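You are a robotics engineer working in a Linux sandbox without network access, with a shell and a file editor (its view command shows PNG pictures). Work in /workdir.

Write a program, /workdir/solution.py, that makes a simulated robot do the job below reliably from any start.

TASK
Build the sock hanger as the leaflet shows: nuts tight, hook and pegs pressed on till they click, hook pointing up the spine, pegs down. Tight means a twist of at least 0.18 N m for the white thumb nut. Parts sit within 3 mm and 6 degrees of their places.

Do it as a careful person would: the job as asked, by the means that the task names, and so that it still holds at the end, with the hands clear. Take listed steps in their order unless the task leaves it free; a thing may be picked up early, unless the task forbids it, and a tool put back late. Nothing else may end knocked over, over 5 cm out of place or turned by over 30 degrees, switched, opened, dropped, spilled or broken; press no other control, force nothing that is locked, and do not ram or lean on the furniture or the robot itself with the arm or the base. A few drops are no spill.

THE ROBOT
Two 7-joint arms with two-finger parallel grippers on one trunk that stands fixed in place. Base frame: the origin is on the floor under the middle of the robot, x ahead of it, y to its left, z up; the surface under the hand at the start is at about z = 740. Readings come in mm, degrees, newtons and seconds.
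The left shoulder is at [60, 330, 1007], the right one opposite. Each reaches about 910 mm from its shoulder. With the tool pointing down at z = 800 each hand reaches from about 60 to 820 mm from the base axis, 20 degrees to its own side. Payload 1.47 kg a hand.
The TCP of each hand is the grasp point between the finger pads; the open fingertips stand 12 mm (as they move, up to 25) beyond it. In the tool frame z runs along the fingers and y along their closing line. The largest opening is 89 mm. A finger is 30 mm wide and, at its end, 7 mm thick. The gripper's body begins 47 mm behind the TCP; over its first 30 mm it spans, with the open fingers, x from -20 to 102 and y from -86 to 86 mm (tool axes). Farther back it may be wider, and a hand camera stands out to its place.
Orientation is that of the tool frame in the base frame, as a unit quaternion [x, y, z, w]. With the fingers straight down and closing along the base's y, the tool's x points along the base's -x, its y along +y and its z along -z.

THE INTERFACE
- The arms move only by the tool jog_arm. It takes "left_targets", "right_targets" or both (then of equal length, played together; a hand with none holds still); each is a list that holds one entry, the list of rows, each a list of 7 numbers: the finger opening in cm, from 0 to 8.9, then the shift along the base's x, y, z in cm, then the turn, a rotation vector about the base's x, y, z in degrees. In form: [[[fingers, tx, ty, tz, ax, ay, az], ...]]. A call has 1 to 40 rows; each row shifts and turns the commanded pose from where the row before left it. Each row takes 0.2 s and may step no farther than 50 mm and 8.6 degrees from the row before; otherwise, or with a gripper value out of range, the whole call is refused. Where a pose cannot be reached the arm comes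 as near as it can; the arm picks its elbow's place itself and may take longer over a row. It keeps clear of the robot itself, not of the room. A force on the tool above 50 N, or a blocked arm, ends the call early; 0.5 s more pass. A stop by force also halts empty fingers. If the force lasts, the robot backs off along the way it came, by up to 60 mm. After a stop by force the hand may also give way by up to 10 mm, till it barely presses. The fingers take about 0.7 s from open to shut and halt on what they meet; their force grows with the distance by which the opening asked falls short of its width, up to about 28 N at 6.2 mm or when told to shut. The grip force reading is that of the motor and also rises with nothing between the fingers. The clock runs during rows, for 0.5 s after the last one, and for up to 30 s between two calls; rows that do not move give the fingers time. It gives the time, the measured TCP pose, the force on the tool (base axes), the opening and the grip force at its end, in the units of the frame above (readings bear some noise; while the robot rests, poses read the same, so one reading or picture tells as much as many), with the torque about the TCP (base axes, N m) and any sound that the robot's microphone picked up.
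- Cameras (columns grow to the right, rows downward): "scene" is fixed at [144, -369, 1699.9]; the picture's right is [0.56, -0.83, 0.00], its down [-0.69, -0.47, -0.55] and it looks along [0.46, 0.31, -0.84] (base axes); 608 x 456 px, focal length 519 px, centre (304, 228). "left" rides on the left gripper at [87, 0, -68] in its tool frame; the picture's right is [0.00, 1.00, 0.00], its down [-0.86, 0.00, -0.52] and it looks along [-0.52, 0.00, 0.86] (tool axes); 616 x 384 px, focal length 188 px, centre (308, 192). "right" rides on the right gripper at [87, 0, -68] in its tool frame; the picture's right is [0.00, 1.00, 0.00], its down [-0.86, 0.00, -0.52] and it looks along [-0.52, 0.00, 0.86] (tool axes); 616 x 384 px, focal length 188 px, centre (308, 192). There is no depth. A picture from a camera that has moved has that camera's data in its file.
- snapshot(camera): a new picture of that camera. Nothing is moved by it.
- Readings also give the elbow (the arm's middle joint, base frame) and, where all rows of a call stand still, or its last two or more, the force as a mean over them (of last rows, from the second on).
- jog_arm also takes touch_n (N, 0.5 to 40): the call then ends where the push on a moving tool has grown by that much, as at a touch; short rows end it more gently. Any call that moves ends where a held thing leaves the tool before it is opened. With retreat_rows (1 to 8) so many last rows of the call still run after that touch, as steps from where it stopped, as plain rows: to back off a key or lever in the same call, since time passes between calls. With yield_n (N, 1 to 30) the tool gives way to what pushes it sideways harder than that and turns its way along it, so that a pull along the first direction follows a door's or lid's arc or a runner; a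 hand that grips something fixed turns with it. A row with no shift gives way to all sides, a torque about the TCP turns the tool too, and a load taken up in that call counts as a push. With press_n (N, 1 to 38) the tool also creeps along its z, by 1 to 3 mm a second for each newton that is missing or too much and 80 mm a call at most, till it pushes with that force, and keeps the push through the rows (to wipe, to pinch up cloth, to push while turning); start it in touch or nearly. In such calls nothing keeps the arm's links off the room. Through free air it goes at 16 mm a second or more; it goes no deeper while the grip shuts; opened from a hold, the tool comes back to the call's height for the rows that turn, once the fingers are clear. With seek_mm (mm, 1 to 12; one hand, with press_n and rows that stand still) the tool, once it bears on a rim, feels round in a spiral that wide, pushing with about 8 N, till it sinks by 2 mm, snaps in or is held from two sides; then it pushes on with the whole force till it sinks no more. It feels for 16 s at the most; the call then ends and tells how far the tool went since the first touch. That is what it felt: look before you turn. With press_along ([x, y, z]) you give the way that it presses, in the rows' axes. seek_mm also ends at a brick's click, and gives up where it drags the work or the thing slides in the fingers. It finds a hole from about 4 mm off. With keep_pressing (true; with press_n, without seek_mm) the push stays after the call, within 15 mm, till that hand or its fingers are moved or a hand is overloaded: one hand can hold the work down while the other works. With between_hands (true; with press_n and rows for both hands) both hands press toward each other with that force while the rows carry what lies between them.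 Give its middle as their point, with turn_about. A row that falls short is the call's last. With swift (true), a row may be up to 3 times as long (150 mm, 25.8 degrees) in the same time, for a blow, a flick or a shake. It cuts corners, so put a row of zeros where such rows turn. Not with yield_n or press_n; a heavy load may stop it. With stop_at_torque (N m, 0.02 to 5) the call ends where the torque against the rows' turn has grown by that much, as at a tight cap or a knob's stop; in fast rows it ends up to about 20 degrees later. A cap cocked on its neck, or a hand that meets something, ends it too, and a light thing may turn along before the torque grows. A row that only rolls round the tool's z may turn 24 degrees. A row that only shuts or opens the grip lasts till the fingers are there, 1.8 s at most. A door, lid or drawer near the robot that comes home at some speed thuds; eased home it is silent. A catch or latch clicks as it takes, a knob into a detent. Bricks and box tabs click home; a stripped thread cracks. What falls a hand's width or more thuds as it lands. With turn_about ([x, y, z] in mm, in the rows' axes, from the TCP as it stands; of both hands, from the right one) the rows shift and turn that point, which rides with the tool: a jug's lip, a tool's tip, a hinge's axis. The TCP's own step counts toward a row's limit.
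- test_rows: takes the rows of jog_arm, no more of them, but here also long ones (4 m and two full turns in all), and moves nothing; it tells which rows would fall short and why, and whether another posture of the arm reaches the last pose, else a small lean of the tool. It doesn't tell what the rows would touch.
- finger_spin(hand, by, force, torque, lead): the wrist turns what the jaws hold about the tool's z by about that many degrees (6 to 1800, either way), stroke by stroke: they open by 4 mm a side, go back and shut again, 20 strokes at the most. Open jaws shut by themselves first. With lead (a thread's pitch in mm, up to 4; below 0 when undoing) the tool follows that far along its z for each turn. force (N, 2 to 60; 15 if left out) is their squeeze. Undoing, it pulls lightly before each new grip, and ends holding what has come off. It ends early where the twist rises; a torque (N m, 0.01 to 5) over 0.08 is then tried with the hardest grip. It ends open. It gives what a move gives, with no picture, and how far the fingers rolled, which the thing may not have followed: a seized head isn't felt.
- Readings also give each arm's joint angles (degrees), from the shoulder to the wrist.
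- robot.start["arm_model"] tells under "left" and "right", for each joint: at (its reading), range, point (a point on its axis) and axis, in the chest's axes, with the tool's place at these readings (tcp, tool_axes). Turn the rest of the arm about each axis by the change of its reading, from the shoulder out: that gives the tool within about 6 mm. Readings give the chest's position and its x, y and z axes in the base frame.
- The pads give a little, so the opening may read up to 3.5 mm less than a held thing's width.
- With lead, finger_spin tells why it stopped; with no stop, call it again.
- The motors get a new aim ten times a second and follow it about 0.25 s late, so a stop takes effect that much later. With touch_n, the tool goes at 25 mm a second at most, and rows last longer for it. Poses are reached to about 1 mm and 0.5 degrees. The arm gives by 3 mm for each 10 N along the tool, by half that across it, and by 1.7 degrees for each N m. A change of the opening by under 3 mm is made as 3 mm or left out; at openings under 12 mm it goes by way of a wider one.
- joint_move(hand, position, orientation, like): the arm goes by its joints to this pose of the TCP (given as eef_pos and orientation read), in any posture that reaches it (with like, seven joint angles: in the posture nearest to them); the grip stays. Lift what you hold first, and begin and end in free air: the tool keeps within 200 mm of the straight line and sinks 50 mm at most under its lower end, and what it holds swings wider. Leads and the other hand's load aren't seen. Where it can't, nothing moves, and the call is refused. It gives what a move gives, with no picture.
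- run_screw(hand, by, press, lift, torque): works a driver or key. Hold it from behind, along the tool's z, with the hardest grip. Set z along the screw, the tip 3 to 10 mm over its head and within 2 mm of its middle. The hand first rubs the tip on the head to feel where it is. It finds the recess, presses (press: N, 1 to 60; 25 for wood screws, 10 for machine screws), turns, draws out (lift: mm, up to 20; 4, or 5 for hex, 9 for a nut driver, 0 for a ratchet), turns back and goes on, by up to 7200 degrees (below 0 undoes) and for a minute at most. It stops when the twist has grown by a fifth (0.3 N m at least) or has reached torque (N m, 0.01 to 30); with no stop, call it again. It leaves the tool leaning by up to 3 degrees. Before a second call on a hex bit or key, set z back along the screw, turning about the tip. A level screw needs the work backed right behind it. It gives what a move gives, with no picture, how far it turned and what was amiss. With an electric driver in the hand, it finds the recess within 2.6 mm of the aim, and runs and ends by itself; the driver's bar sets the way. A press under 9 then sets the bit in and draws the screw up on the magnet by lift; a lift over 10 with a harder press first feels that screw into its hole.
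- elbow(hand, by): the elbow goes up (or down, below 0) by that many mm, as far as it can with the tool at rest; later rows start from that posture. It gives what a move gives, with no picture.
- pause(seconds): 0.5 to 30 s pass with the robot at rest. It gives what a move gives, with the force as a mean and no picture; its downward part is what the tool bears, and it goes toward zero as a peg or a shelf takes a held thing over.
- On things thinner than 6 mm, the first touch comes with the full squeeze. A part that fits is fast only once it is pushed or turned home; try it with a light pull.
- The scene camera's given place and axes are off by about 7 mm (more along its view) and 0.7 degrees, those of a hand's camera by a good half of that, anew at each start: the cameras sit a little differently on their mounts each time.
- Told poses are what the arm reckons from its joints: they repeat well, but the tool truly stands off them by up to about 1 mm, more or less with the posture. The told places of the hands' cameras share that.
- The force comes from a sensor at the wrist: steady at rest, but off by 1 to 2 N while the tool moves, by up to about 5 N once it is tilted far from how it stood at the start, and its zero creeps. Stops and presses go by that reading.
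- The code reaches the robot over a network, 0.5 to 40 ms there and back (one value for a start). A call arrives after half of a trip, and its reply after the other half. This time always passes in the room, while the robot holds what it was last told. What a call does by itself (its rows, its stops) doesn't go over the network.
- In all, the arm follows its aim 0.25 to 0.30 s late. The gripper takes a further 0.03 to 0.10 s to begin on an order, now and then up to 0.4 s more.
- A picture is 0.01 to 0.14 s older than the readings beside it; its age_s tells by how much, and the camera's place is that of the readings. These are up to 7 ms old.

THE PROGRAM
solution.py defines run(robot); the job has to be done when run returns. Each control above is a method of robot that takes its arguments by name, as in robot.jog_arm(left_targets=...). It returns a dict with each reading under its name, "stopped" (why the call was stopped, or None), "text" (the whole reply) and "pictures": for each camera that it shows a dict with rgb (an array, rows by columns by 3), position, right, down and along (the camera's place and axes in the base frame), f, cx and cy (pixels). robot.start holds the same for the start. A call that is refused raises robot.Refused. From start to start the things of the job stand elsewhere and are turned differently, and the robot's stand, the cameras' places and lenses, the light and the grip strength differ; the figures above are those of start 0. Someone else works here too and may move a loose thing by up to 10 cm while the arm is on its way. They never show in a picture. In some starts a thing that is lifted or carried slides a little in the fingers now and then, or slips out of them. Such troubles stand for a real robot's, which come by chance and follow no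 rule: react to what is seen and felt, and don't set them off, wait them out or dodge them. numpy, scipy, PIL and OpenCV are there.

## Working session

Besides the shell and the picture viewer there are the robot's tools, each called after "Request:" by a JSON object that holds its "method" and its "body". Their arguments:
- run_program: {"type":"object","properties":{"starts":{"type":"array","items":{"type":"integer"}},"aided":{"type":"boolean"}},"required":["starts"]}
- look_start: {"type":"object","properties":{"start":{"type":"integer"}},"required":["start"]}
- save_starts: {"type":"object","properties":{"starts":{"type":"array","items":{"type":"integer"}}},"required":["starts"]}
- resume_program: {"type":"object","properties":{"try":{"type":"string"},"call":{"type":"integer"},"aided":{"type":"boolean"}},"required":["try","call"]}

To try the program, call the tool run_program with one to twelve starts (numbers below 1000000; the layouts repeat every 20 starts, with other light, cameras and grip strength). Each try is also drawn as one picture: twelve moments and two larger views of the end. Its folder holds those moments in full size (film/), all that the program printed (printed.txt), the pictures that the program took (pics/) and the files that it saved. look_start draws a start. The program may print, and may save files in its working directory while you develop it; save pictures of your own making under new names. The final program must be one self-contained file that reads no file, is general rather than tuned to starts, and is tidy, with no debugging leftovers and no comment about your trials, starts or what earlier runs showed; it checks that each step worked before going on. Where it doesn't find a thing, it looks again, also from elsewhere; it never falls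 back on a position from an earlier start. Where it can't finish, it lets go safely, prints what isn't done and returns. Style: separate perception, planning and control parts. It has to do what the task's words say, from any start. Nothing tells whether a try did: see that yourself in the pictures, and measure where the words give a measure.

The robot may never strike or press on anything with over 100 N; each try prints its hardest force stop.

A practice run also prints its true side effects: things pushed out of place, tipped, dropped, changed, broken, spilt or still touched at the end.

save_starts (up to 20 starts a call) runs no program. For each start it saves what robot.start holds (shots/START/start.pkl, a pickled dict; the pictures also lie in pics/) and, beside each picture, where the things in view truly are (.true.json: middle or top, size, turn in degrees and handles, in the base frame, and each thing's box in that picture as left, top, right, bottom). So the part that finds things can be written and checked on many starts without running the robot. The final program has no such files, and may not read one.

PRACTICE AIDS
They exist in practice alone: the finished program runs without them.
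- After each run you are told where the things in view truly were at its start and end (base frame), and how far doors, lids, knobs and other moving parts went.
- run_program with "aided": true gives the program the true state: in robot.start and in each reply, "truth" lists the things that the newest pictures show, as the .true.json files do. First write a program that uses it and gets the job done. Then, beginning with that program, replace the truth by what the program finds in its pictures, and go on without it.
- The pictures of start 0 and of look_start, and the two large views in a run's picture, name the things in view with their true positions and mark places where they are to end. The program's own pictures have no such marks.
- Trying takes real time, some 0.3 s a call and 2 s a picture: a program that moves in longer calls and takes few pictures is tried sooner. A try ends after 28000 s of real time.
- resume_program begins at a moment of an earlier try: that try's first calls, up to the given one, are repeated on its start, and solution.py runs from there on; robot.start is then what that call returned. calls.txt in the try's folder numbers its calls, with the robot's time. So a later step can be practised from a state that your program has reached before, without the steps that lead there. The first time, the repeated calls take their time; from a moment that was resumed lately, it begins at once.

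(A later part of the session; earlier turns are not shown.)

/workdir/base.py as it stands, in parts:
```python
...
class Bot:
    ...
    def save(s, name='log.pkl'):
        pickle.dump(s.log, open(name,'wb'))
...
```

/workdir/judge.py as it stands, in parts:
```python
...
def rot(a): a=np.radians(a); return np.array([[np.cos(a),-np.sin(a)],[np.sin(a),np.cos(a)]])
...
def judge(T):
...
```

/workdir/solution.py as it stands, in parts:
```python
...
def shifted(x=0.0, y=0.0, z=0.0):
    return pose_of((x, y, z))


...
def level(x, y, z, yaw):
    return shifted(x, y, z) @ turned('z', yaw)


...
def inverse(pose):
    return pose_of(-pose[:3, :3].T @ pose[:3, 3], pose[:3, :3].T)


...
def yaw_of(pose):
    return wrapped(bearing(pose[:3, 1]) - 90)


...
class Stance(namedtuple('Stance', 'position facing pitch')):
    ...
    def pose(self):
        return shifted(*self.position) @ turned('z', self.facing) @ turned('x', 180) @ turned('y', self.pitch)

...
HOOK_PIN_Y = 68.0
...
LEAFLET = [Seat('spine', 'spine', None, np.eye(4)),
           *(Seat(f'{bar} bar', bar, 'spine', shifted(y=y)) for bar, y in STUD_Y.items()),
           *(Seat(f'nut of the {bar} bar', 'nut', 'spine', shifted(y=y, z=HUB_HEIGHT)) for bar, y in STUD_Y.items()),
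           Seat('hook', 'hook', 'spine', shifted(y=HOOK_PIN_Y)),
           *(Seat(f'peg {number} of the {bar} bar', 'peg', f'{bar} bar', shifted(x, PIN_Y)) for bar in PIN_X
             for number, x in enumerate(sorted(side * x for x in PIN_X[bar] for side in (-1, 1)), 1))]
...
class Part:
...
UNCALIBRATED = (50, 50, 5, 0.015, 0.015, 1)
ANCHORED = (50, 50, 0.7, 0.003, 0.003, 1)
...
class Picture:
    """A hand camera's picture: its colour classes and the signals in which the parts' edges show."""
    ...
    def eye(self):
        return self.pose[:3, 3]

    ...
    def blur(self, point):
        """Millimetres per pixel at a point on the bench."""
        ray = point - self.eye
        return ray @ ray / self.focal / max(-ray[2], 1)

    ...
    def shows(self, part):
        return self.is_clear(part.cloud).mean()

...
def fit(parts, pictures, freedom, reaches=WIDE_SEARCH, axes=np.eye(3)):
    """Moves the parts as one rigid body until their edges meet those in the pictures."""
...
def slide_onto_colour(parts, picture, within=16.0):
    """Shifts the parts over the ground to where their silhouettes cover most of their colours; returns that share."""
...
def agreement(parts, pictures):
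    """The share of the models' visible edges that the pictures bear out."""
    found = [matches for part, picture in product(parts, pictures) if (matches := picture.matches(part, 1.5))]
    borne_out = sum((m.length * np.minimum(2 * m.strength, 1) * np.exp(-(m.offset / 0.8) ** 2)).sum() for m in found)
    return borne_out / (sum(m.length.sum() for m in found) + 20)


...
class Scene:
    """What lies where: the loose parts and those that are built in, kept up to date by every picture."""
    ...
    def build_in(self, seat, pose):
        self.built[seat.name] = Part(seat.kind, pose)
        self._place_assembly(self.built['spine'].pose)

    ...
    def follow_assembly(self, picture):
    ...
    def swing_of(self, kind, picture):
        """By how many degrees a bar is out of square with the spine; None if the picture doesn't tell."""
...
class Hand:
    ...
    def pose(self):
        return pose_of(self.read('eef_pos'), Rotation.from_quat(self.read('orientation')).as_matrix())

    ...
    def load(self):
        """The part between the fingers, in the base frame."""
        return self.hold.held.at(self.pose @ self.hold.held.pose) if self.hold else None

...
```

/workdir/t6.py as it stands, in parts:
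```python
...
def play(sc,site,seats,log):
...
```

Request:
{"method": "run_program", "body": {"starts": [100,101,102,103,104,105,106,107,108,109]}}

```text
start 100: the program ran to its end; ended at 1331 s after 613 calls; force stops 0; side effects: none; picture: runs/036_start100/film.png
truly, at the start (base frame, mm): white hanger spine middle [680.0, 2.0, 763.0], turned -13.0 degrees; short teal bar middle [693.0, 455.0, 756.0], turned 148.0 degrees; long teal bar middle [653.0, 326.0, 757.0], turned -2.0 degrees; white thumb nut middle [679.0, 144.0, 759.0], turned 124.0 degrees; pink hanger peg middle [767.0, -69.0, 756.0], turned 58.0 degrees; pink hanger peg middle [627.0, -310.0, 756.0], turned 63.0 degrees; pink hanger peg middle [623.0, -400.0, 746.0], turned 80.0 degrees; pink hanger peg middle [734.0, -345.0, 746.0], turned 106.0 degrees; white thumb nut middle [537.0, 191.0, 759.0], turned -104.0 degrees; pink hanger peg middle [639.0, -121.0, 756.0], turned 84.0 degrees; pink hanger peg middle [743.0, -279.0, 756.0], turned -84.0 degrees; pink hanger peg middle [450.0, -156.0, 746.0], turned 8.0 degrees; pink hanger peg middle [545.0, -303.0, 756.0], turned -30.0 degrees; pink hanger peg middle [524.0, -125.0, 756.0], turned -34.0 degrees; pink hanger peg middle [523.0, -218.0, 756.0], turned -54.0 degrees; white hanger hook middle [490.0, 125.0, 758.0], turned -79.0 degrees
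truly, at the end (base frame, mm): white hanger spine middle [598.0, 6.0, 764.0], turned -88.0 degrees; short teal bar middle [618.0, 7.0, 757.0], turned -87.0 degrees; long teal bar middle [531.0, 3.0, 757.0], turned -87.0 degrees; white thumb nut middle [624.0, 7.0, 773.0], turned 173.0 degrees; pink hanger peg middle [497.0, -35.0, 756.0], turned -87.0 degrees; pink hanger peg middle [492.0, 86.0, 756.0], turned -88.0 degrees; pink hanger peg middle [494.0, 37.0, 756.0], turned -86.0 degrees; pink hanger peg middle [502.0, -133.0, 756.0], turned -87.0 degrees; white thumb nut middle [537.0, 3.0, 773.0], turned -126.0 degrees; pink hanger peg middle [578.0, 109.0, 756.0], turned -86.0 degrees; pink hanger peg middle [489.0, 135.0, 756.0], turned -87.0 degrees; pink hanger peg middle [500.0, -84.0, 756.0], turned -87.0 degrees; pink hanger peg middle [588.0, -98.0, 756.0], turned -88.0 degrees; pink hanger peg middle [585.0, -43.0, 756.0], turned -87.0 degrees; pink hanger peg middle [581.0, 54.0, 756.0], turned -88.0 degrees; black parts board middle [613.0, 58.0, 745.0], turned -90.0 degrees
peg 1 of the short bar: the fingers did not close on the part
peg 6 of the long bar: the fingers did not close on the part
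peg 6 of the long bar: the fingers met something on their way down
The sock hanger is built.

start 101: the program ran to its end; ended at 1193 s after 519 calls; force stops 0; side effects: none; picture: runs/036_start101/film.png
truly, at the start (base frame, mm): white hanger spine middle [608.0, 177.0, 763.0], turned -32.0 degrees; short teal bar middle [569.0, 458.0, 757.0], turned -63.0 degrees; long teal bar middle [706.0, 282.0, 757.0], turned 92.0 degrees; white thumb nut middle [519.0, 298.0, 759.0], turned 25.0 degrees; pink hanger peg middle [732.0, -73.0, 746.0], turned -177.0 degrees; pink hanger peg middle [669.0, -89.0, 756.0], turned -90.0 degrees; pink hanger peg middle [669.0, -141.0, 756.0], turned -90.0 degrees; pink hanger peg middle [655.0, -241.0, 752.0], turned 107.0 degrees; white thumb nut middle [437.0, 235.0, 759.0], turned -102.0 degrees; pink hanger peg middle [554.0, -16.0, 756.0], turned 73.0 degrees; pink hanger peg middle [563.0, -100.0, 756.0], turned 93.0 degrees; pink hanger peg middle [525.0, -169.0, 756.0], turned 8.0 degrees; pink hanger peg middle [499.0, -286.0, 746.0], turned 123.0 degrees; pink hanger peg middle [473.0, -37.0, 756.0], turned -90.0 degrees; pink hanger peg middle [390.0, -145.0, 748.0], turned -74.0 degrees; white hanger hook middle [466.0, 100.0, 758.0], turned 119.0 degrees
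truly, at the end (base frame, mm): white hanger spine middle [545.0, -1.0, 764.0], turned -90.0 degrees; short teal bar middle [565.0, -1.0, 757.0], turned -91.0 degrees; long teal bar middle [477.0, 0.0, 757.0], turned -91.0 degrees; white thumb nut middle [483.0, -1.0, 773.0], turned -88.0 degrees; pink hanger peg middle [441.0, -85.0, 756.0], turned -92.0 degrees; pink hanger peg middle [531.0, 47.0, 756.0], turned -91.0 degrees; pink hanger peg middle [529.0, -49.0, 756.0], turned -91.0 degrees; pink hanger peg middle [440.0, -134.0, 756.0], turned -91.0 degrees; white thumb nut middle [571.0, -2.0, 773.0], turned -126.0 degrees; pink hanger peg middle [532.0, 103.0, 756.0], turned -90.0 degrees; pink hanger peg middle [528.0, -104.0, 756.0], turned -92.0 degrees; pink hanger peg middle [444.0, 85.0, 756.0], turned -91.0 degrees; pink hanger peg middle [443.0, 36.0, 756.0], turned -91.0 degrees; pink hanger peg middle [444.0, 134.0, 756.0], turned -90.0 degrees; pink hanger peg middle [442.0, -35.0, 756.0], turned -92.0 degrees; white hanger hook middle [646.0, -2.0, 758.0], turned -91.0 degrees
The sock hanger is built.

start 102: the program ran to its end; ended at 1502 s after 641 calls; force stops 0; side effects: none; picture: runs/036_start102/film.png
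truly, at the start (base frame, mm): white hanger spine middle [670.0, 76.0, 763.0], turned -156.0 degrees; short teal bar middle [624.0, 529.0, 757.0], turned 2.0 degrees; long teal bar middle [565.0, 432.0, 757.0], turned 0.0 degrees; white thumb nut middle [399.0, 91.0, 751.0], turned 93.0 degrees; pink hanger peg middle [758.0, -82.0, 746.0], turned 150.0 degrees; pink hanger peg middle [618.0, -272.0, 746.0], turned 121.0 degrees; pink hanger peg middle [483.0, -231.0, 756.0], turned 167.0 degrees; pink hanger peg middle [653.0, -202.0, 756.0], turned 88.0 degrees; white thumb nut middle [700.0, 232.0, 759.0], turned 28.0 degrees; pink hanger peg middle [559.0, -12.0, 756.0], turned 17.0 degrees; pink hanger peg middle [526.0, -248.0, 750.0], turned 7.0 degrees; pink hanger peg middle [492.0, -137.0, 756.0], turned 81.0 degrees; pink hanger peg middle [556.0, -107.0, 756.0], turned 12.0 degrees; pink hanger peg middle [484.0, -17.0, 756.0], turned -15.0 degrees; pink hanger peg middle [395.0, -147.0, 750.0], turned -88.0 degrees; white hanger hook middle [594.0, 314.0, 758.0], turned 70.0 degrees
truly, at the end (base frame, mm): white hanger spine middle [562.0, 3.0, 764.0], turned -82.0 degrees; short teal bar middle [582.0, 5.0, 757.0], turned -82.0 degrees; long teal bar middle [494.0, -6.0, 757.0], turned -83.0 degrees; white thumb nut middle [588.0, 6.0, 773.0], turned 77.0 degrees; pink hanger peg middle [477.0, -144.0, 756.0], turned -81.0 degrees; pink hanger peg middle [448.0, 74.0, 756.0], turned -83.0 degrees; pink hanger peg middle [470.0, -95.0, 756.0], turned -82.0 degrees; pink hanger peg middle [442.0, 122.0, 756.0], turned -82.0 degrees; white thumb nut middle [501.0, -5.0, 773.0], turned 53.0 degrees; pink hanger peg middle [533.0, 104.0, 756.0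], turned -84.0 degrees; pink hanger peg middle [455.0, 26.0, 756.0], turned -84.0 degrees; pink hanger peg middle [554.0, -47.0, 756.0], turned -83.0 degrees; pink hanger peg middle [541.0, 48.0, 756.0], turned -82.0 degrees; pink hanger peg middle [562.0, -102.0, 756.0], turned -83.0 degrees; pink hanger peg middle [464.0, -46.0, 756.0], turned -84.0 degrees; white hanger hook middle [662.0, 16.0, 758.0], turned -83.0 degrees
The sock hanger is built.

start 103: the program ran to its end; ended at 1078 s after 482 calls; force stops 0; side effects: none; picture: runs/036_start103/film.png
truly, at the start (base frame, mm): white hanger spine middle [622.0, -5.0, 763.0], turned 75.0 degrees; short teal bar middle [590.0, 442.0, 757.0], turned -147.0 degrees; long teal bar middle [565.0, 332.0, 757.0], turned 0.0 degrees; white thumb nut middle [389.0, 216.0, 749.0], turned -135.0 degrees; pink hanger peg middle [633.0, -116.0, 756.0], turned -105.0 degrees; pink hanger peg middle [451.0, -366.0, 746.0], turned -161.0 degrees; pink hanger peg middle [703.0, -151.0, 756.0], turned -166.0 degrees; pink hanger peg middle [591.0, -301.0, 756.0], turned -125.0 degrees; white thumb nut middle [512.0, 183.0, 759.0], turned 70.0 degrees; pink hanger peg middle [414.0, -122.0, 756.0], turned -10.0 degrees; pink hanger peg middle [468.0, -271.0, 756.0], turned -93.0 degrees; pink hanger peg middle [650.0, -241.0, 756.0], turned -96.0 degrees; pink hanger peg middle [421.0, -235.0, 756.0], turned 84.0 degrees; pink hanger peg middle [514.0, -129.0, 756.0], turned -100.0 degrees; pink hanger peg middle [700.0, -377.0, 746.0], turned -110.0 degrees; white hanger hook middle [662.0, 89.0, 758.0], turned -114.0 degrees
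truly, at the end (base frame, mm): white hanger spine middle [542.0, 3.0, 764.0], turned -90.0 degrees; short teal bar middle [563.0, 3.0, 757.0], turned -90.0 degrees; long teal bar middle [474.0, 3.0, 757.0], turned -91.0 degrees; white thumb nut middle [480.0, 3.0, 773.0], turned -128.0 degrees; pink hanger peg middle [527.0, 107.0, 756.0], turned -90.0 degrees; pink hanger peg middle [439.0, -33.0, 756.0], turned -91.0 degrees; pink hanger peg middle [528.0, -46.0, 756.0], turned -89.0 degrees; pink hanger peg middle [440.0, 137.0, 756.0], turned -90.0 degrees; white thumb nut middle [568.0, 3.0, 773.0], turned 13.0 degrees; pink hanger peg middle [438.0, -81.0, 756.0], turned -92.0 degrees; pink hanger peg middle [440.0, 89.0, 756.0], turned -91.0 degrees; pink hanger peg middle [528.0, -101.0, 756.0], turned -90.0 degrees; pink hanger peg middle [438.0, -131.0, 756.0], turned -91.0 degrees; pink hanger peg middle [527.0, 51.0, 756.0], turned -91.0 degrees; pink hanger peg middle [439.0, 39.0, 756.0], turned -91.0 degrees; white hanger hook middle [643.0, 3.0, 758.0], turned -89.0 degrees
long bar: the left hand was stopped in row 2 (left hand): the held thing left the tool; the commanded pose is now the measured one
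The sock hanger is built.

start 104: the program ran to its end; ended at 1169 s after 530 calls; force stops 0; side effects: none; picture: runs/036_start104/film.png
truly, at the start (base frame, mm): white hanger spine middle [597.0, 296.0, 763.0], turned -28.0 degrees; short teal bar middle [522.0, 524.0, 757.0], turned 10.0 degrees; long teal bar middle [613.0, 432.0, 757.0], turned 1.0 degrees; white thumb nut middle [514.0, 84.0, 759.0], turned 128.0 degrees; pink hanger peg middle [802.0, -119.0, 750.0], turned 78.0 degrees; pink hanger peg middle [536.0, -239.0, 754.0], turned -2.0 degrees; pink hanger peg middle [723.0, -78.0, 756.0], turned -8.0 degrees; pink hanger peg middle [727.0, -192.0, 756.0], turned -89.0 degrees; white thumb nut middle [730.0, 149.0, 759.0], turned -119.0 degrees; pink hanger peg middle [645.0, -19.0, 756.0], turned -69.0 degrees; pink hanger peg middle [566.0, -133.0, 756.0], turned -12.0 degrees; pink hanger peg middle [726.0, -288.0, 746.0], turned 107.0 degrees; pink hanger peg middle [468.0, -162.0, 756.0], turned 100.0 degrees; pink hanger peg middle [504.0, -29.0, 756.0], turned -82.0 degrees; pink hanger peg middle [634.0, -209.0, 756.0], turned 12.0 degrees; white hanger hook middle [746.0, 266.0, 758.0], turned -120.0 degrees
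truly, at the end (base frame, mm): white hanger spine middle [604.0, -4.0, 764.0], turned -89.0 degrees; short teal bar middle [624.0, -3.0, 757.0], turned -89.0 degrees; long teal bar middle [536.0, -5.0, 757.0], turned -89.0 degrees; white thumb nut middle [542.0, -4.0, 773.0], turned 103.0 degrees; pink hanger peg middle [504.0, -140.0, 756.0], turned -89.0 degrees; pink hanger peg middle [503.0, -91.0, 756.0], turned -89.0 degrees; pink hanger peg middle [590.0, -51.0, 756.0], turned -89.0 degrees; pink hanger peg middle [499.0, 79.0, 756.0], turned -89.0 degrees; white thumb nut middle [630.0, -3.0, 773.0], turned 156.0 degrees; pink hanger peg middle [588.0, 100.0, 756.0], turned -89.0 degrees; pink hanger peg middle [590.0, -107.0, 756.0], turned -89.0 degrees; pink hanger peg middle [501.0, -42.0, 756.0], turned -89.0 degrees; pink hanger peg middle [500.0, 30.0, 756.0], turned -89.0 degrees; pink hanger peg middle [589.0, 45.0, 756.0], turned -90.0 degrees; pink hanger peg middle [498.0, 128.0, 756.0], turned -89.0 degrees; black parts board middle [618.0, 158.0, 745.0], turned -89.0 degrees
spine: the left hand was stopped in row 5 (left hand): the held thing left the tool; the commanded pose is now the measured one
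The sock hanger is built.

start 105: the program ran to its end; ended at 1211 s after 530 calls; force stops 0; side effects: none; picture: runs/036_start105/film.png
truly, at the start (base frame, mm): white hanger spine middle [673.0, -128.0, 763.0], turned 90.0 degrees; short teal bar middle [563.0, 349.0, 756.0], turned 28.0 degrees; long teal bar middle [613.0, 235.0, 757.0], turned 0.0 degrees; white thumb nut middle [485.0, 24.0, 759.0], turned 28.0 degrees; pink hanger peg middle [806.0, -327.0, 746.0], turned 107.0 degrees; pink hanger peg middle [677.0, -330.0, 756.0], turned -162.0 degrees; pink hanger peg middle [647.0, -503.0, 746.0], turned 161.0 degrees; pink hanger peg middle [574.0, -516.0, 746.0], turned 8.0 degrees; white thumb nut middle [739.0, 52.0, 759.0], turned 48.0 degrees; pink hanger peg middle [618.0, -234.0, 756.0], turned -90.0 degrees; pink hanger peg middle [570.0, -391.0, 756.0], turned -118.0 degrees; pink hanger peg middle [588.0, -305.0, 756.0], turned -166.0 degrees; pink hanger peg middle [746.0, -489.0, 746.0], turned 74.0 degrees; pink hanger peg middle [520.0, -224.0, 756.0], turned 111.0 degrees; pink hanger peg middle [503.0, -289.0, 756.0], turned -118.0 degrees; white hanger hook middle [680.0, -37.0, 758.0], turned -4.0 degrees
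truly, at the end (base frame, mm): white hanger spine middle [592.0, -23.0, 764.0], turned -87.0 degrees; short teal bar middle [612.0, -22.0, 757.0], turned -86.0 degrees; long teal bar middle [524.0, -28.0, 757.0], turned -87.0 degrees; white thumb nut middle [618.0, -21.0, 773.0], turned 99.0 degrees; pink hanger peg middle [497.0, -163.0, 756.0], turned -87.0 degrees; pink hanger peg middle [585.0, -128.0, 756.0], turned -86.0 degrees; pink hanger peg middle [487.0, 6.0, 756.0], turned -87.0 degrees; pink hanger peg middle [484.0, 55.0, 756.0], turned -87.0 degrees; white thumb nut middle [531.0, -27.0, 773.0], turned -73.0 degrees; pink hanger peg middle [569.0, 80.0, 756.0], turned -87.0 degrees; pink hanger peg middle [481.0, 104.0, 756.0], turned -87.0 degrees; pink hanger peg middle [574.0, 24.0, 756.0], turned -86.0 degrees; pink hanger peg middle [494.0, -115.0, 756.0], turned -86.0 degrees; pink hanger peg middle [491.0, -66.0, 756.0], turned -87.0 degrees; pink hanger peg middle [581.0, -72.0, 756.0], turned -86.0 degrees; white hanger hook middle [693.0, -17.0, 758.0], turned -86.0 degrees
The sock hanger is built.

start 106: the program ran to its end; ended at 1470 s after 623 calls; force stops 0; side effects: none; picture: runs/036_start106/film.png
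truly, at the start (base frame, mm): white hanger spine middle [678.0, 151.0, 763.0], turned 26.0 degrees; short teal bar middle [613.0, 419.0, 757.0], turned -24.0 degrees; long teal bar middle [436.0, 252.0, 755.0], turned 94.0 degrees; white thumb nut middle [543.0, 136.0, 759.0], turned 130.0 degrees; pink hanger peg middle [766.0, -63.0, 756.0], turned 104.0 degrees; pink hanger peg middle [720.0, -204.0, 756.0], turned -173.0 degrees; pink hanger peg middle [701.0, -417.0, 746.0], turned -65.0 degrees; pink hanger peg middle [496.0, -394.0, 746.0], turned -94.0 degrees; white thumb nut middle [702.0, 312.0, 759.0], turned -107.0 degrees; pink hanger peg middle [568.0, -119.0, 756.0], turned 9.0 degrees; pink hanger peg middle [486.0, -246.0, 756.0], turned 177.0 degrees; pink hanger peg middle [539.0, -277.0, 756.0], turned -13.0 degrees; pink hanger peg middle [616.0, -273.0, 756.0], turned 89.0 degrees; pink hanger peg middle [458.0, -119.0, 755.0], turned -116.0 degrees; pink hanger peg middle [647.0, -142.0, 756.0], turned -63.0 degrees; white hanger hook middle [553.0, -28.0, 758.0], turned 79.0 degrees
truly, at the end (base frame, mm): white hanger spine middle [600.0, 0.0, 764.0], turned -89.0 degrees; short teal bar middle [619.0, 0.0, 757.0], turned -89.0 degrees; long teal bar middle [532.0, -1.0, 757.0], turned -90.0 degrees; white thumb nut middle [626.0, 1.0, 773.0], turned 62.0 degrees; pink hanger peg middle [498.0, -134.0, 756.0], turned -91.0 degrees; pink hanger peg middle [585.0, -48.0, 756.0], turned -89.0 degrees; pink hanger peg middle [497.0, 35.0, 756.0], turned -90.0 degrees; pink hanger peg middle [496.0, 85.0, 756.0], turned -91.0 degrees; white thumb nut middle [538.0, -1.0, 773.0], turned 137.0 degrees; pink hanger peg middle [583.0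, 48.0, 756.0], turned -89.0 degrees; pink hanger peg middle [496.0, 134.0, 756.0], turned -91.0 degrees; pink hanger peg middle [586.0, -104.0, 756.0], turned -89.0 degrees; pink hanger peg middle [497.0, -37.0, 756.0], turned -89.0 degrees; pink hanger peg middle [497.0, -86.0, 756.0], turned -90.0 degrees; pink hanger peg middle [582.0, 104.0, 756.0], turned -89.0 degrees; white hanger hook middle [701.0, 3.0, 758.0], turned -89.0 degrees
long bar: the left hand was stopped in row 3 (left hand): the held thing left the tool; the commanded pose is now the measured one
long bar: the left hand was stopped in row 3 (left hand): the held thing left the tool; the commanded pose is now the measured one
nut of the long bar: the left hand was stopped in row 9 (left hand): the held thing left the tool; the commanded pose is now the measured one
peg 2 of the long bar: the right hand was stopped in row 4 (right hand): the held thing left the tool; the commanded pose is now the measured one
The sock hanger is built.

start 107: the program ran to its end; ended at 1108 s after 479 calls; force stops 0; side effects: none; picture: runs/036_start107/film.png
truly, at the start (base frame, mm): white hanger spine middle [617.0, -94.0, 763.0], turned 101.0 degrees; short teal bar middle [555.0, 357.0, 756.0], turned -33.0 degrees; long teal bar middle [565.0, 232.0, 757.0], turned 0.0 degrees; white thumb nut middle [668.0, 13.0, 759.0], turned -53.0 degrees; pink hanger peg middle [717.0, -210.0, 756.0], turned -90.0 degrees; pink hanger peg middle [669.0, -289.0, 756.0], turned -90.0 degrees; pink hanger peg middle [486.0, -341.0, 756.0], turned -10.0 degrees; pink hanger peg middle [660.0, -349.0, 756.0], turned 76.0 degrees; white thumb nut middle [429.0, 29.0, 759.0], turned 81.0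 degrees; pink hanger peg middle [586.0, -232.0, 756.0], turned 92.0 degrees; pink hanger peg middle [593.0, -343.0, 756.0], turned -173.0 degrees; pink hanger peg middle [471.0, -485.0, 746.0], turned 129.0 degrees; pink hanger peg middle [428.0, -274.0, 756.0], turned -85.0 degrees; pink hanger peg middle [473.0, -237.0, 756.0], turned -90.0 degrees; pink hanger peg middle [650.0, -476.0, 746.0], turned 51.0 degrees; white hanger hook middle [512.0, 43.0, 758.0], turned -156.0 degrees
truly, at the end (base frame, mm): white hanger spine middle [557.0, 6.0, 764.0], turned -86.0 degrees; short teal bar middle [577.0, 7.0, 757.0], turned -84.0 degrees; long teal bar middle [489.0, 1.0, 757.0], turned -86.0 degrees; white thumb nut middle [583.0, 7.0, 773.0], turned -41.0 degrees; pink hanger peg middle [456.0, -37.0, 756.0], turned -86.0 degrees; pink hanger peg middle [537.0, 50.0, 756.0], turned -83.0 degrees; pink hanger peg middle [445.0, 133.0, 756.0], turned -86.0 degrees; pink hanger peg middle [460.0, -86.0, 756.0], turned -86.0 degrees; white thumb nut middle [495.0, 1.0, 773.0], turned 12.0 degrees; pink hanger peg middle [452.0, 35.0, 756.0], turned -86.0 degrees; pink hanger peg middle [547.0, -45.0, 756.0], turned -84.0 degrees; pink hanger peg middle [449.0, 84.0, 756.0], turned -86.0 degrees; pink hanger peg middle [552.0, -100.0, 756.0], turned -86.0 degrees; pink hanger peg middle [532.0, 107.0, 756.0], turned -84.0 degrees; pink hanger peg middle [463.0, -135.0, 756.0], turned -86.0 degrees; white hanger hook middle [658.0, 12.0, 758.0], turned -87.0 degrees
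The sock hanger is built.

start 108: the program ran to its end; ended at 1178 s after 525 calls; force stops 0; side effects: none; picture: runs/036_start108/film.png
truly, at the start (base frame, mm): white hanger spine middle [649.0, 96.0, 763.0], turned 123.0 degrees; short teal bar middle [542.0, 465.0, 754.0], turned 165.0 degrees; long teal bar middle [615.0, 332.0, 757.0], turned 0.0 degrees; white thumb nut middle [546.0, 255.0, 759.0], turned 22.0 degrees; pink hanger peg middle [765.0, -128.0, 756.0], turned -111.0 degrees; pink hanger peg middle [495.0, -293.0, 756.0], turned -171.0 degrees; pink hanger peg middle [753.0, -218.0, 756.0], turned 18.0 degrees; pink hanger peg middle [714.0, -398.0, 746.0], turned -61.0 degrees; white thumb nut middle [533.0, 5.0, 759.0], turned -135.0 degrees; pink hanger peg middle [643.0, -112.0, 756.0], turned 3.0 degrees; pink hanger peg middle [643.0, -183.0, 756.0], turned -117.0 degrees; pink hanger peg middle [621.0, -241.0, 756.0], turned -90.0 degrees; pink hanger peg middle [582.0, -398.0, 746.0], turned -74.0 degrees; pink hanger peg middle [523.0, -113.0, 756.0], turned 77.0 degrees; pink hanger peg middle [671.0, -330.0, 756.0], turned 98.0 degrees; white hanger hook middle [666.0, 210.0, 758.0], turned -179.0 degrees
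truly, at the end (base frame, mm): white hanger spine middle [601.0, -13.0, 764.0], turned -92.0 degrees; short teal bar middle [621.0, -14.0, 757.0], turned -92.0 degrees; long teal bar middle [533.0, -12.0, 757.0], turned -92.0 degrees; white thumb nut middle [539.0, -12.0, 773.0], turned 14.0 degrees; pink hanger peg middle [494.0, -144.0, 756.0], turned -93.0 degrees; pink hanger peg middle [500.0, 75.0, 756.0], turned -93.0 degrees; pink hanger peg middle [502.0, 123.0, 756.0], turned -92.0 degrees; pink hanger peg middle [497.0, -47.0, 756.0], turned -92.0 degrees; white thumb nut middle [627.0, -14.0, 773.0], turned 180.0 degrees; pink hanger peg middle [587.0, 35.0, 756.0], turned -92.0 degrees; pink hanger peg middle [589.0, 91.0, 756.0], turned -92.0 degrees; pink hanger peg middle [584.0, -61.0, 756.0], turned -92.0 degrees; pink hanger peg middle [499.0, 26.0, 756.0], turned -93.0 degrees; pink hanger peg middle [582.0, -116.0, 756.0], turned -92.0 degrees; pink hanger peg middle [495.0, -95.0, 756.0], turned -92.0 degrees; white hanger hook middle [702.0, -15.0, 758.0], turned -89.0 degrees
peg 1 of the long bar: the part has shifted in the fingers
The sock hanger is built.

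start 109: the program ran to its end; ended at 1359 s after 613 calls; force stops 0; side effects: none; picture: runs/036_start109/film.png
truly, at the start (base frame, mm): white hanger spine middle [534.0, 98.0, 763.0], turned 119.0 degrees; short teal bar middle [619.0, 484.0, 757.0], turned 174.0 degrees; long teal bar middle [608.0, 375.0, 757.0], turned 1.0 degrees; white thumb nut middle [594.0, 247.0, 759.0], turned 141.0 degrees; pink hanger peg middle [862.0, -142.0, 746.0], turned 149.0 degrees; pink hanger peg middle [607.0, -309.0, 748.0], turned 0.0 degrees; pink hanger peg middle [647.0, -103.0, 756.0], turned 0.0 degrees; pink hanger peg middle [623.0, -197.0, 756.0], turned 54.0 degrees; white thumb nut middle [603.0, 299.0, 759.0], turned -85.0 degrees; pink hanger peg middle [586.0, -80.0, 756.0], turned -2.0 degrees; pink hanger peg middle [537.0, -204.0, 756.0], turned 34.0 degrees; pink hanger peg middle [435.0, -177.0, 748.0], turned -54.0 degrees; pink hanger peg middle [712.0, -263.0, 756.0], turned -50.0 degrees; pink hanger peg middle [527.0, -69.0, 756.0], turned -55.0 degrees; pink hanger peg middle [526.0, -290.0, 756.0], turned -160.0 degrees; white hanger hook middle [723.0, 149.0, 758.0], turned 66.0 degrees
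truly, at the end (base frame, mm): white hanger spine middle [602.0, -12.0, 764.0], turned -90.0 degrees; short teal bar middle [621.0, -12.0, 757.0], turned -90.0 degrees; long teal bar middle [534.0, -11.0, 757.0], turned -91.0 degrees; white thumb nut middle [628.0, -12.0, 773.0], turned 87.0 degrees; pink hanger peg middle [497.0, -145.0, 756.0], turned -92.0 degrees; pink hanger peg middle [497.0, -96.0, 756.0], turned -90.0 degrees; pink hanger peg middle [587.0, -117.0, 756.0], turned -89.0 degrees; pink hanger peg middle [501.0, 123.0, 756.0], turned -92.0 degrees; white thumb nut middle [540.0, -12.0, 773.0], turned -86.0 degrees; pink hanger peg middle [586.0, 35.0, 756.0], turned -90.0 degrees; pink hanger peg middle [587.0, -61.0, 756.0], turned -90.0 degrees; pink hanger peg middle [498.0, -47.0, 756.0], turned -91.0 degrees; pink hanger peg middle [500.0, 74.0, 756.0], turned -91.0 degrees; pink hanger peg middle [585.0, 92.0, 756.0], turned -90.0 degrees; pink hanger peg middle [499.0, 25.0, 756.0], turned -91.0 degrees; white hanger hook middle [703.0, -14.0, 758.0], turned -93.0 degrees
The sock hanger is built.
```

```bash
cd /workdir; md5sum solution.py; ls runs/036_start100 runs/036_start100/film; ls runs/036_start100/pics | tail -6; grep -l "truly" -r runs/036_start100 | head
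```

```text
f4946029d6828f39cdfd078dd381fa56  solution.py
runs/036_start100:
calls.txt
film
film.png
pics
printed.txt
solution.py

runs/036_start100/film:
00_0s.png
01_41s.png
02_74s.png
03_124s.png
04_155s.png
05_231s.png
06_287s.png
07_504s.png
08_710s.png
09_976s.png
10_1149s.png
11_1331s.png
644_right.json
644_right.png
650_right.json
650_right.png
655_right.json
655_right.png
```

View /workdir/runs/036_start100/film.png

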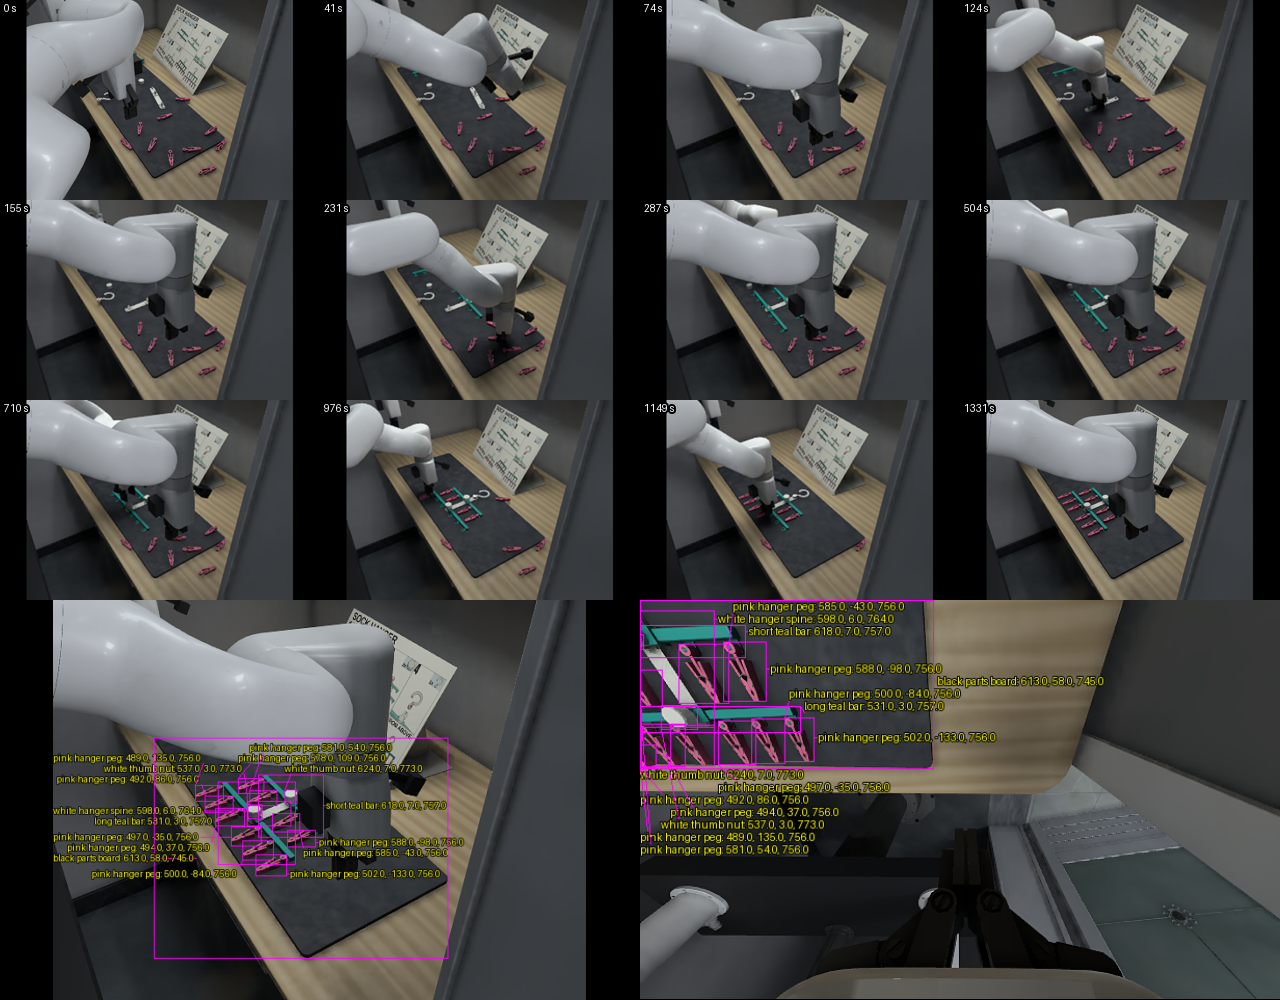

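View /workdir/runs/036_start104/film.png

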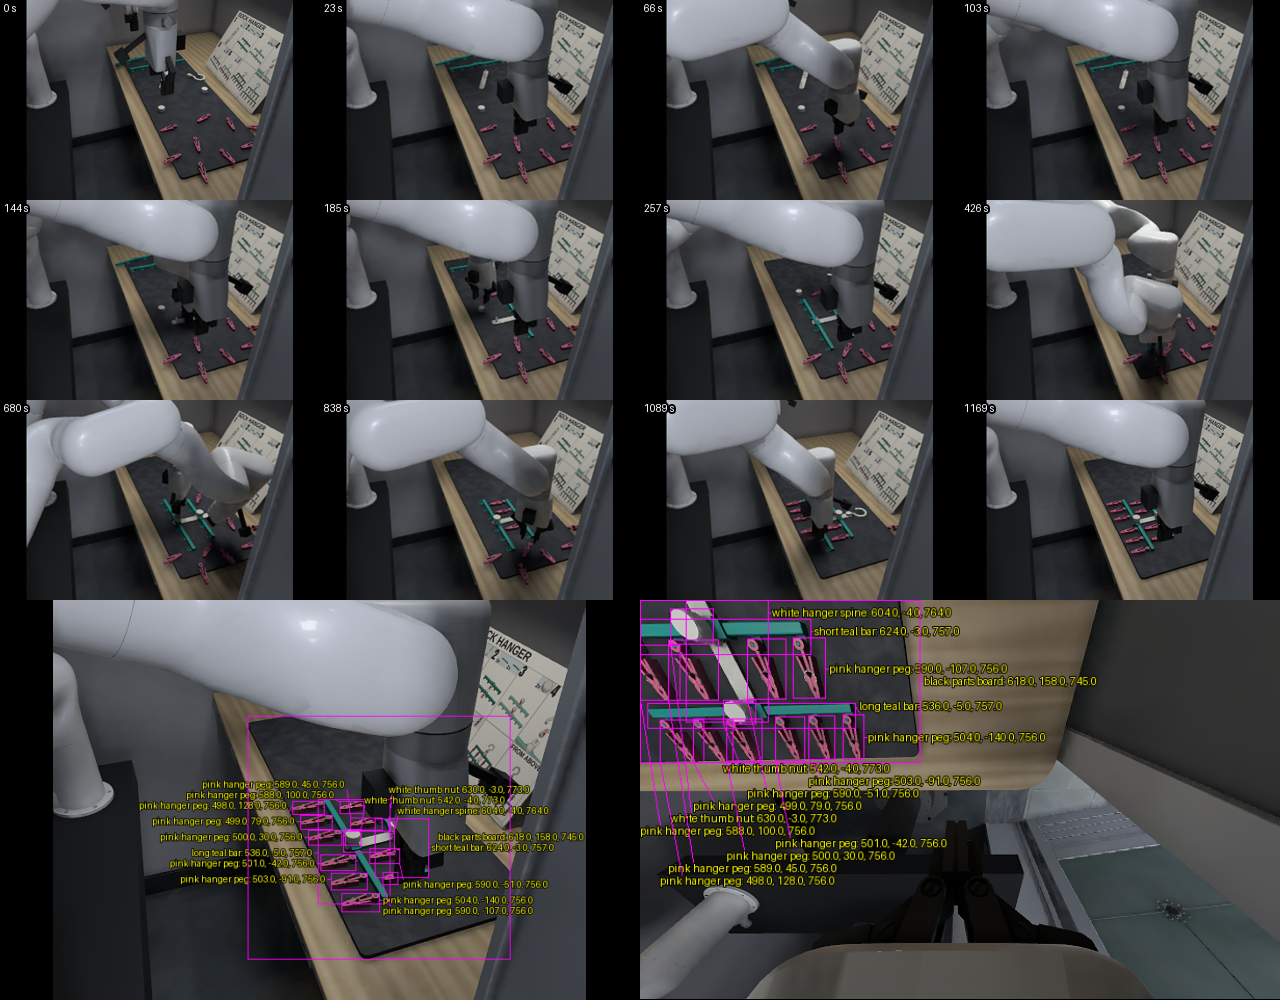

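```bash
cd /workdir; cat > end036.py <<'EOF'
from judge import judge, rot
import numpy as np
# spine, short, long, nut, nut, hook, ten pegs: x y z yaw as printed at the end of each try
D={100:"598 6 764 -88;618 7 757 -87;531 3 757 -87;624 7 773 0;537 3 773 0;;497 -35 756 -87;492 86 756 -88;494 37 756 -86;502 -133 756 -87;578 109 756 -86;489 135 756 -87;500 -84 756 -87;588 -98 756 -88;585 -43 756 -87;581 54 756 -88",
101:"545 -1 764 -90;565 -1 757 -91;477 0 757 -91;483 -1 773 0;571 -2 773 0;646 -2 758 -91;441 -85 756 -92;531 47 756 -91;529 -49 756 -91;440 -134 756 -91;532 103 756 -90;528 -104 756 -92;444 85 756 -91;443 36 756 -91;444 134 756 -90;442 -35 756 -92",
102:"562 3 764 -82;582 5 757 -82;494 -6 757 -83;588 6 773 0;501 -5 773 0;662 16 758 -83;477 -144 756 -81;448 74 756 -83;470 -95 756 -82;442 122 756 -82;533 104 756 -84;455 26 756 -84;554 -47 756 -83;541 48 756 -82;562 -102 756 -83;464 -46 756 -84",
103:"542 3 764 -90;563 3 757 -90;474 3 757 -91;480 3 773 0;568 3 773 0;643 3 758 -89;527 107 756 -90;439 -33 756 -91;528 -46 756 -89;440 137 756 -90;438 -81 756 -92;440 89 756 -91;528 -101 756 -90;438 -131 756 -91;527 51 756 -91;439 39 756 -91",
104:"604 -4 764 -89;624 -3 757 -89;536 -5 757 -89;542 -4 773 0;630 -3 773 0;;504 -140 756 -89;503 -91 756 -89;590 -51 756 -89;499 79 756 -89;588 100 756 -89;590 -107 756 -89;501 -42 756 -89;500 30 756 -89;589 45 756 -90;498 128 756 -89",
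105:"592 -23 764 -87;612 -22 757 -86;524 -28 757 -87;618 -21 773 0;531 -27 773 0;693 -17 758 -86;497 -163 756 -87;585 -128 756 -86;487 6 756 -87;484 55 756 -87;569 80 756 -87;481 104 756 -87;574 24 756 -86;494 -115 756 -86;491 -66 756 -87;581 -72 756 -86",
106:"600 0 764 -89;619 0 757 -89;532 -1 757 -90;626 1 773 0;538 -1 773 0;701 3 758 -89;498 -134 756 -91;585 -48 756 -89;497 35 756 -90;496 85 756 -91;583 48 756 -89;496 134 756 -91;586 -104 756 -89;497 -37 756 -89;497 -86 756 -90;582 104 756 -89",
107:"557 6 764 -86;577 7 757 -84;489 1 757 -86;583 7 773 0;495 1 773 0;658 12 758 -87;456 -37 756 -86;537 50 756 -83;445 133 756 -86;460 -86 756 -86;452 35 756 -86;547 -45 756 -84;449 84 756 -86;552 -100 756 -86;532 107 756 -84;463 -135 756 -86",
108:"601 -13 764 -92;621 -14 757 -92;533 -12 757 -92;539 -12 773 0;627 -14 773 0;702 -15 758 -89;494 -144 756 -93;500 75 756 -93;502 123 756 -92;497 -47 756 -92;587 35 756 -92;589 91 756 -92;584 -61 756 -92;499 26 756 -93;582 -116 756 -92;495 -95 756 -92",
109:"602 -12 764 -90;621 -12 757 -90;534 -11 757 -91;628 -12 773 0;540 -12 773 0;703 -14 758 -93;497 -145 756 -92;497 -96 756 -90;587 -117 756 -89;501 123 756 -92;586 35 756 -90;587 -61 756 -90;498 -47 756 -91;500 74 756 -91;585 92 756 -90;499 25 756 -91"}
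def show(D):
    for s,t in D.items():
        rows=[[float(v) for v in r.split()] for r in t.split(';')]; note=''
        if not rows[5]:
            sp=rows[0]; rows[5]=[*(sp[:2]+rot(sp[3])@(0,101)),758,sp[3]]; note='(hook not listed, left out)'
        print(s,judge([(k,r[:3],r[3]) for k,r in zip(['spine','short','long','nut','nut','hook']+['peg']*10,rows)]),note)
if __name__=='__main__': show(D)
EOF
python3 end036.py
cat > hookcheck.py <<'EOF'
import sys,json,glob,numpy as np,cv2
from PIL import Image
from solution import *
tiles=[]
for run,(x,y,yaw) in (('036_start100',(598,6,-87.6)),('036_start104',(604,-4,-89))):
    base=level(x,y,750,yaw); n=0
    for f in sorted(glob.glob(f'runs/{run}/pics/*_[lr]*.json'),reverse=True):
        shot={k:(np.array(v) if isinstance(v,list) else v) for k,v in json.load(open(f)).items()}
        shot['rgb']=np.array(Image.open(f[:-4]+'png').convert('RGB'))
        p=Picture(shot,np.zeros(6),[]); hook=Part('hook',base@shifted(y=HOOK_PIN_Y))
        if p.shows(hook)<0.98 or p.blur(hook.middle)>1.6: continue
        frame=[Part('spine',base.copy()),Part('short',base@shifted(y=26))]
        slide_onto_colour(frame,p); fit(frame,[p],UNCALIBRATED)
        hook=Part('hook',frame[0].pose@shifted(y=HOOK_PIN_Y)); fit([hook],[p],ANCHORED)
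        off=inverse(frame[0].pose@shifted(y=HOOK_PIN_Y))@hook.pose
        print(f,'hook off',off[:3,3].round(1),'yaw %.1f'%yaw_of(off),'agreement %.2f'%agreement([hook],[p]))
        if n==0: tiles.append(shot['rgb'])
        n+=1
        if n==3: break
Image.fromarray(np.hstack(tiles)).save('v/hooks036.png')
EOF
python3 hookcheck.py
```

```text
100 swing short 0.13 long 0.19 | peg off: to spine 0.9 to own bar 0.9 | worst angle 1.4 | heights ok (hook not listed, left out)
101 swing short -0.61 long -0.43 | peg off: to spine 1.7 to own bar 1.0 | worst angle 1.5 | heights ok 
102 swing short 0.60 long -0.01 | peg off: to spine 1.4 to own bar 1.0 | worst angle 1.6 | heights ok 
103 swing short 0.25 long -0.54 | peg off: to spine 1.8 to own bar 1.0 | worst angle 2.0 | heights ok 
104 swing short -0.58 long 0.07 | peg off: to spine 1.6 to own bar 1.0 | worst angle 1.2 | heights ok (hook not listed, left out)
105 swing short 0.43 long -0.46 | peg off: to spine 1.6 to own bar 0.9 | worst angle 0.8 | heights ok 
106 swing short 0.13 long -0.65 | peg off: to spine 2.1 to own bar 1.1 | worst angle 2.0 | heights ok 
107 swing short 1.94 long 0.02 | peg off: to spine 3.6 to own bar 1.1 | worst angle 3.2 | heights ok 
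108 swing short -0.44 long -0.24 | peg off: to spine 1.7 to own bar 0.9 | worst angle 2.5 | heights ok 
109 swing short 0.77 long -0.61 | peg off: to spine 2.3 to own bar 1.1 | worst angle 2.7 | heights ok 
runs/036_start100/pics/522_right.json hook off [0.3 0.5 0.4] yaw 0.7 agreement 0.65
runs/036_start100/pics/313_left.json hook off [0.8 0.9 1.6] yaw 0.2 agreement 0.62
runs/036_start100/pics/306_left.json hook off [-0.8 -0.3 -0.1] yaw -0.8 agreement 0.11
runs/036_start104/pics/542_right.json hook off [ 0.1 -0.8 -0.2] yaw -1.4 agreement 0.66
runs/036_start104/pics/287_left.json hook off [-0.3 -0.   1.4] yaw -0.6 agreement 0.67
runs/036_start104/pics/282_left.json hook off [ 0.8  0.  -0. ] yaw 1.0 agreement 0.17
```

View /workdir/v/hooks036.png

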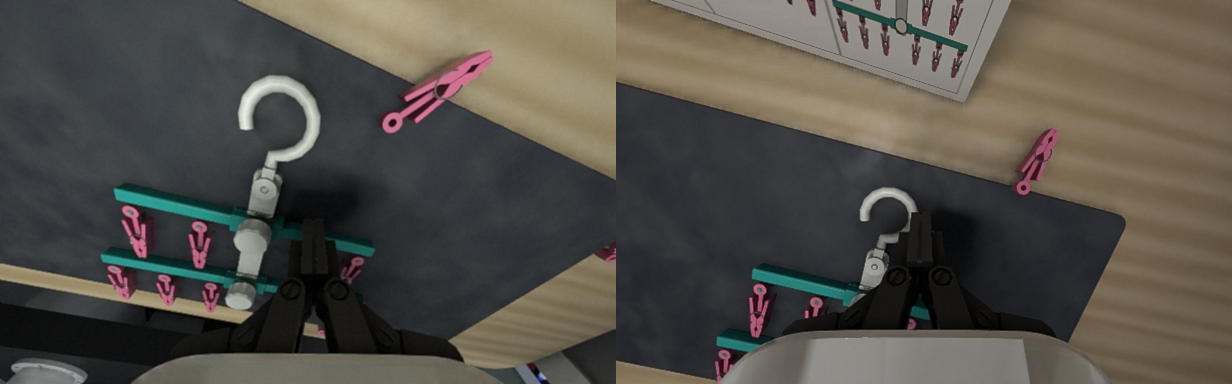

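```bash
cd /workdir; grep -n "finger_spin" runs/036_start10*/calls.txt | awk -F'[/:]' '{print $2}' | uniq -c; grep -n "finger_spin" runs/036_start107/calls.txt; awk '/finger_spin/{f=1} f&&/snapshot/{print; n++} n>7{exit}' runs/036_start107/calls.txt; ls runs/036_start107/pics | grep png | sed -n 36,60p | tr '\n' ' '
```

```text
      7 036_start100
      6 036_start101
      8 036_start102
      6 036_start103
      6 036_start104
      7 036_start105
      6 036_start106
      6 036_start107
      6 036_start108
      7 036_start109
134:134 315.7 s finger_spin
135:135 375.5 s finger_spin
136:136 407.9 s finger_spin
173:173 528.3 s finger_spin
174:174 589.0 s finger_spin
175:175 621.0 s finger_spin
144 420.2 s snapshot
146 423.2 s snapshot
148 426.2 s snapshot
150 429.1 s snapshot
152 433.4 s snapshot
158 442.8 s snapshot
164 452.5 s snapshot
170 461.5 s snapshot
152_left.png 158_left.png 175_left.png 177_left.png 179_left.png 181_left.png 184_left.png 190_left.png 196_left.png 203_left.png 221_left.png 223_left.png 229_left.png 236_left.png 248_right.png 254_right.png 259_right.png 270_right.png 277_right.png 283_right.png 294_right.png 300_right.png 308_right.png 319_right.png 325_right.png 
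```

```bash
cd /workdir; cat > sw107.py <<'EOF'
import sys,json,glob,numpy as np,cv2,types
from PIL import Image
from solution import *
run='036_start107'
for f in sorted(glob.glob(f'runs/{run}/pics/*_[lr]*.json')):
    n=int(f.split('/')[-1][:3])
    if not 120<n<330: continue
    shot={k:(np.array(v) if isinstance(v,list) else v) for k,v in json.load(open(f)).items()}
    shot['rgb']=np.array(Image.open(f[:-4]+'png').convert('RGB'))
    p=Picture(shot,np.zeros(6),[]); 
    sc=Scene(types.SimpleNamespace(board_z=750.))
    for seat in LEAFLET[:3]: sc.build_in(seat,level(557,2,750,-88))
    if p.blur(sc.built['spine'].middle)>1.5: continue
    if n>146: sc.build_in(LEAFLET[3],np.eye(4))
    if n>195: sc.build_in(LEAFLET[4],np.eye(4))
    sc.follow_assembly(p); sc.follow_assembly(p)
    print(f.split('/')[-1],p.eye.round(),[None if (v:=sc.swing_of(k,p)) is None else round(v,2) for k in ('short','long')],'spine yaw %.1f'%yaw_of(sc.built['spine'].pose),{k:round(float(v),1) for k,v in sc.play.items()})
EOF
python3 sw107.py; sed -n 126,186p runs/036_start107/calls.txt | tr '\n' ';'
```

```text
121_left.json [496. -84. 888.] [0.4, None] spine yaw -89.9 {'short bar': 0.1, 'long bar': 0.0}
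127_left.json [494. -84. 874.] [0.01, 0.22] spine yaw -90.3 {'short bar': -0.1, 'long bar': 0.0}
131_left.json [624. -72. 849.] [None, None] spine yaw -88.0 {}
145_left.json [657. -44. 888.] [-0.05, -0.69] spine yaw -90.2 {'short bar': 0.0, 'long bar': -0.6}
152_left.json [657. -43. 892.] [-0.05, -0.23] spine yaw -90.2 {'short bar': -0.1, 'long bar': -0.2}
158_left.json [658. -42. 913.] [-0.07, -0.26] spine yaw -90.2 {'short bar': -0.0, 'long bar': -0.2}
175_left.json [598.   3. 914.] [None, -1.28] spine yaw -90.0 {'short bar': 0.6, 'long bar': -0.0}
177_left.json [516.  50. 893.] [None, -0.81] spine yaw -89.8 {'long bar': -0.0}
181_left.json [435. -39. 850.] [None, None] spine yaw -88.0 {}
184_left.json [518.  42. 893.] [1.39, None] spine yaw -88.0 {}
190_left.json [568. -48. 887.] [None, None] spine yaw -88.0 {}
196_left.json [566. -48. 891.] [1.67, 0.03] spine yaw -89.8 {'short bar': 1.0, 'long bar': 0.1}
203_left.json [563. -46. 913.] [1.69, 0.14] spine yaw -89.5 {'short bar': 0.6, 'long bar': 0.0}
221_left.json [598.   9. 914.] [1.64, -0.36] spine yaw -87.5 {'short bar': 1.7, 'long bar': -0.2}
259_right.json [634. 114. 872.] [None, None] spine yaw -88.0 {}
277_right.json [638.  60. 868.] [None, None] spine yaw -88.0 {}
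283_right.json [640.  59. 869.] [None, None] spine yaw -88.0 {}
300_right.json [647. -38. 868.] [None, None] spine yaw -88.0 {}
308_right.json [645. -47. 870.] [None, None] spine yaw -88.0 {}
126 242.1 s jog_arm;127 246.2 s jog_arm;128 247.1 s jog_arm;129 248.7 s jog_arm;130 249.7 s jog_arm;131 249.7 s snapshot;132 251.6 s jog_arm;133 253.3 s jog_arm;134 315.7 s finger_spin;135 375.5 s finger_spin;136 407.9 s finger_spin;137 409.0 s jog_arm;138 410.2 s jog_arm;139 411.2 s jog_arm;140 415.2 s jog_arm;141 416.2 s jog_arm;142 417.8 s joint_move;143 420.2 s jog_arm;144 420.2 s snapshot;145 423.2 s jog_arm;146 423.2 s snapshot;147 426.1 s jog_arm;148 426.2 s snapshot;149 429.1 s jog_arm;150 429.1 s snapshot;151 433.3 s jog_arm;152 433.4 s snapshot;153 435.8 s jog_arm;154 437.6 s jog_arm;155 438.8 s jog_arm;156 439.9 s jog_arm;157 442.7 s jog_arm;158 442.8 s snapshot;159 444.8 s jog_arm;160 446.2 s jog_arm;161 450.5 s jog_arm;162 451.5 s jog_arm;163 452.5 s jog_arm;164 452.5 s snapshot;165 454.7 s jog_arm;166 457.9 s jog_arm;167 458.9 s jog_arm;168 460.5 s jog_arm;169 461.5 s jog_arm;170 461.5 s snapshot;171 463.4 s jog_arm;172 465.2 s jog_arm;173 528.3 s finger_spin;174 589.0 s finger_spin;175 621.0 s finger_spin;176 622.2 s jog_arm;177 623.4 s jog_arm;178 624.4 s jog_arm;179 625.4 s jog_arm;180 626.7 s joint_move;181 629.9 s jog_arm;182 630.9 s jog_arm;183 632.6 s joint_move;184 635.3 s jog_arm;185 635.4 s snapshot;186 638.9 s jog_arm;
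```

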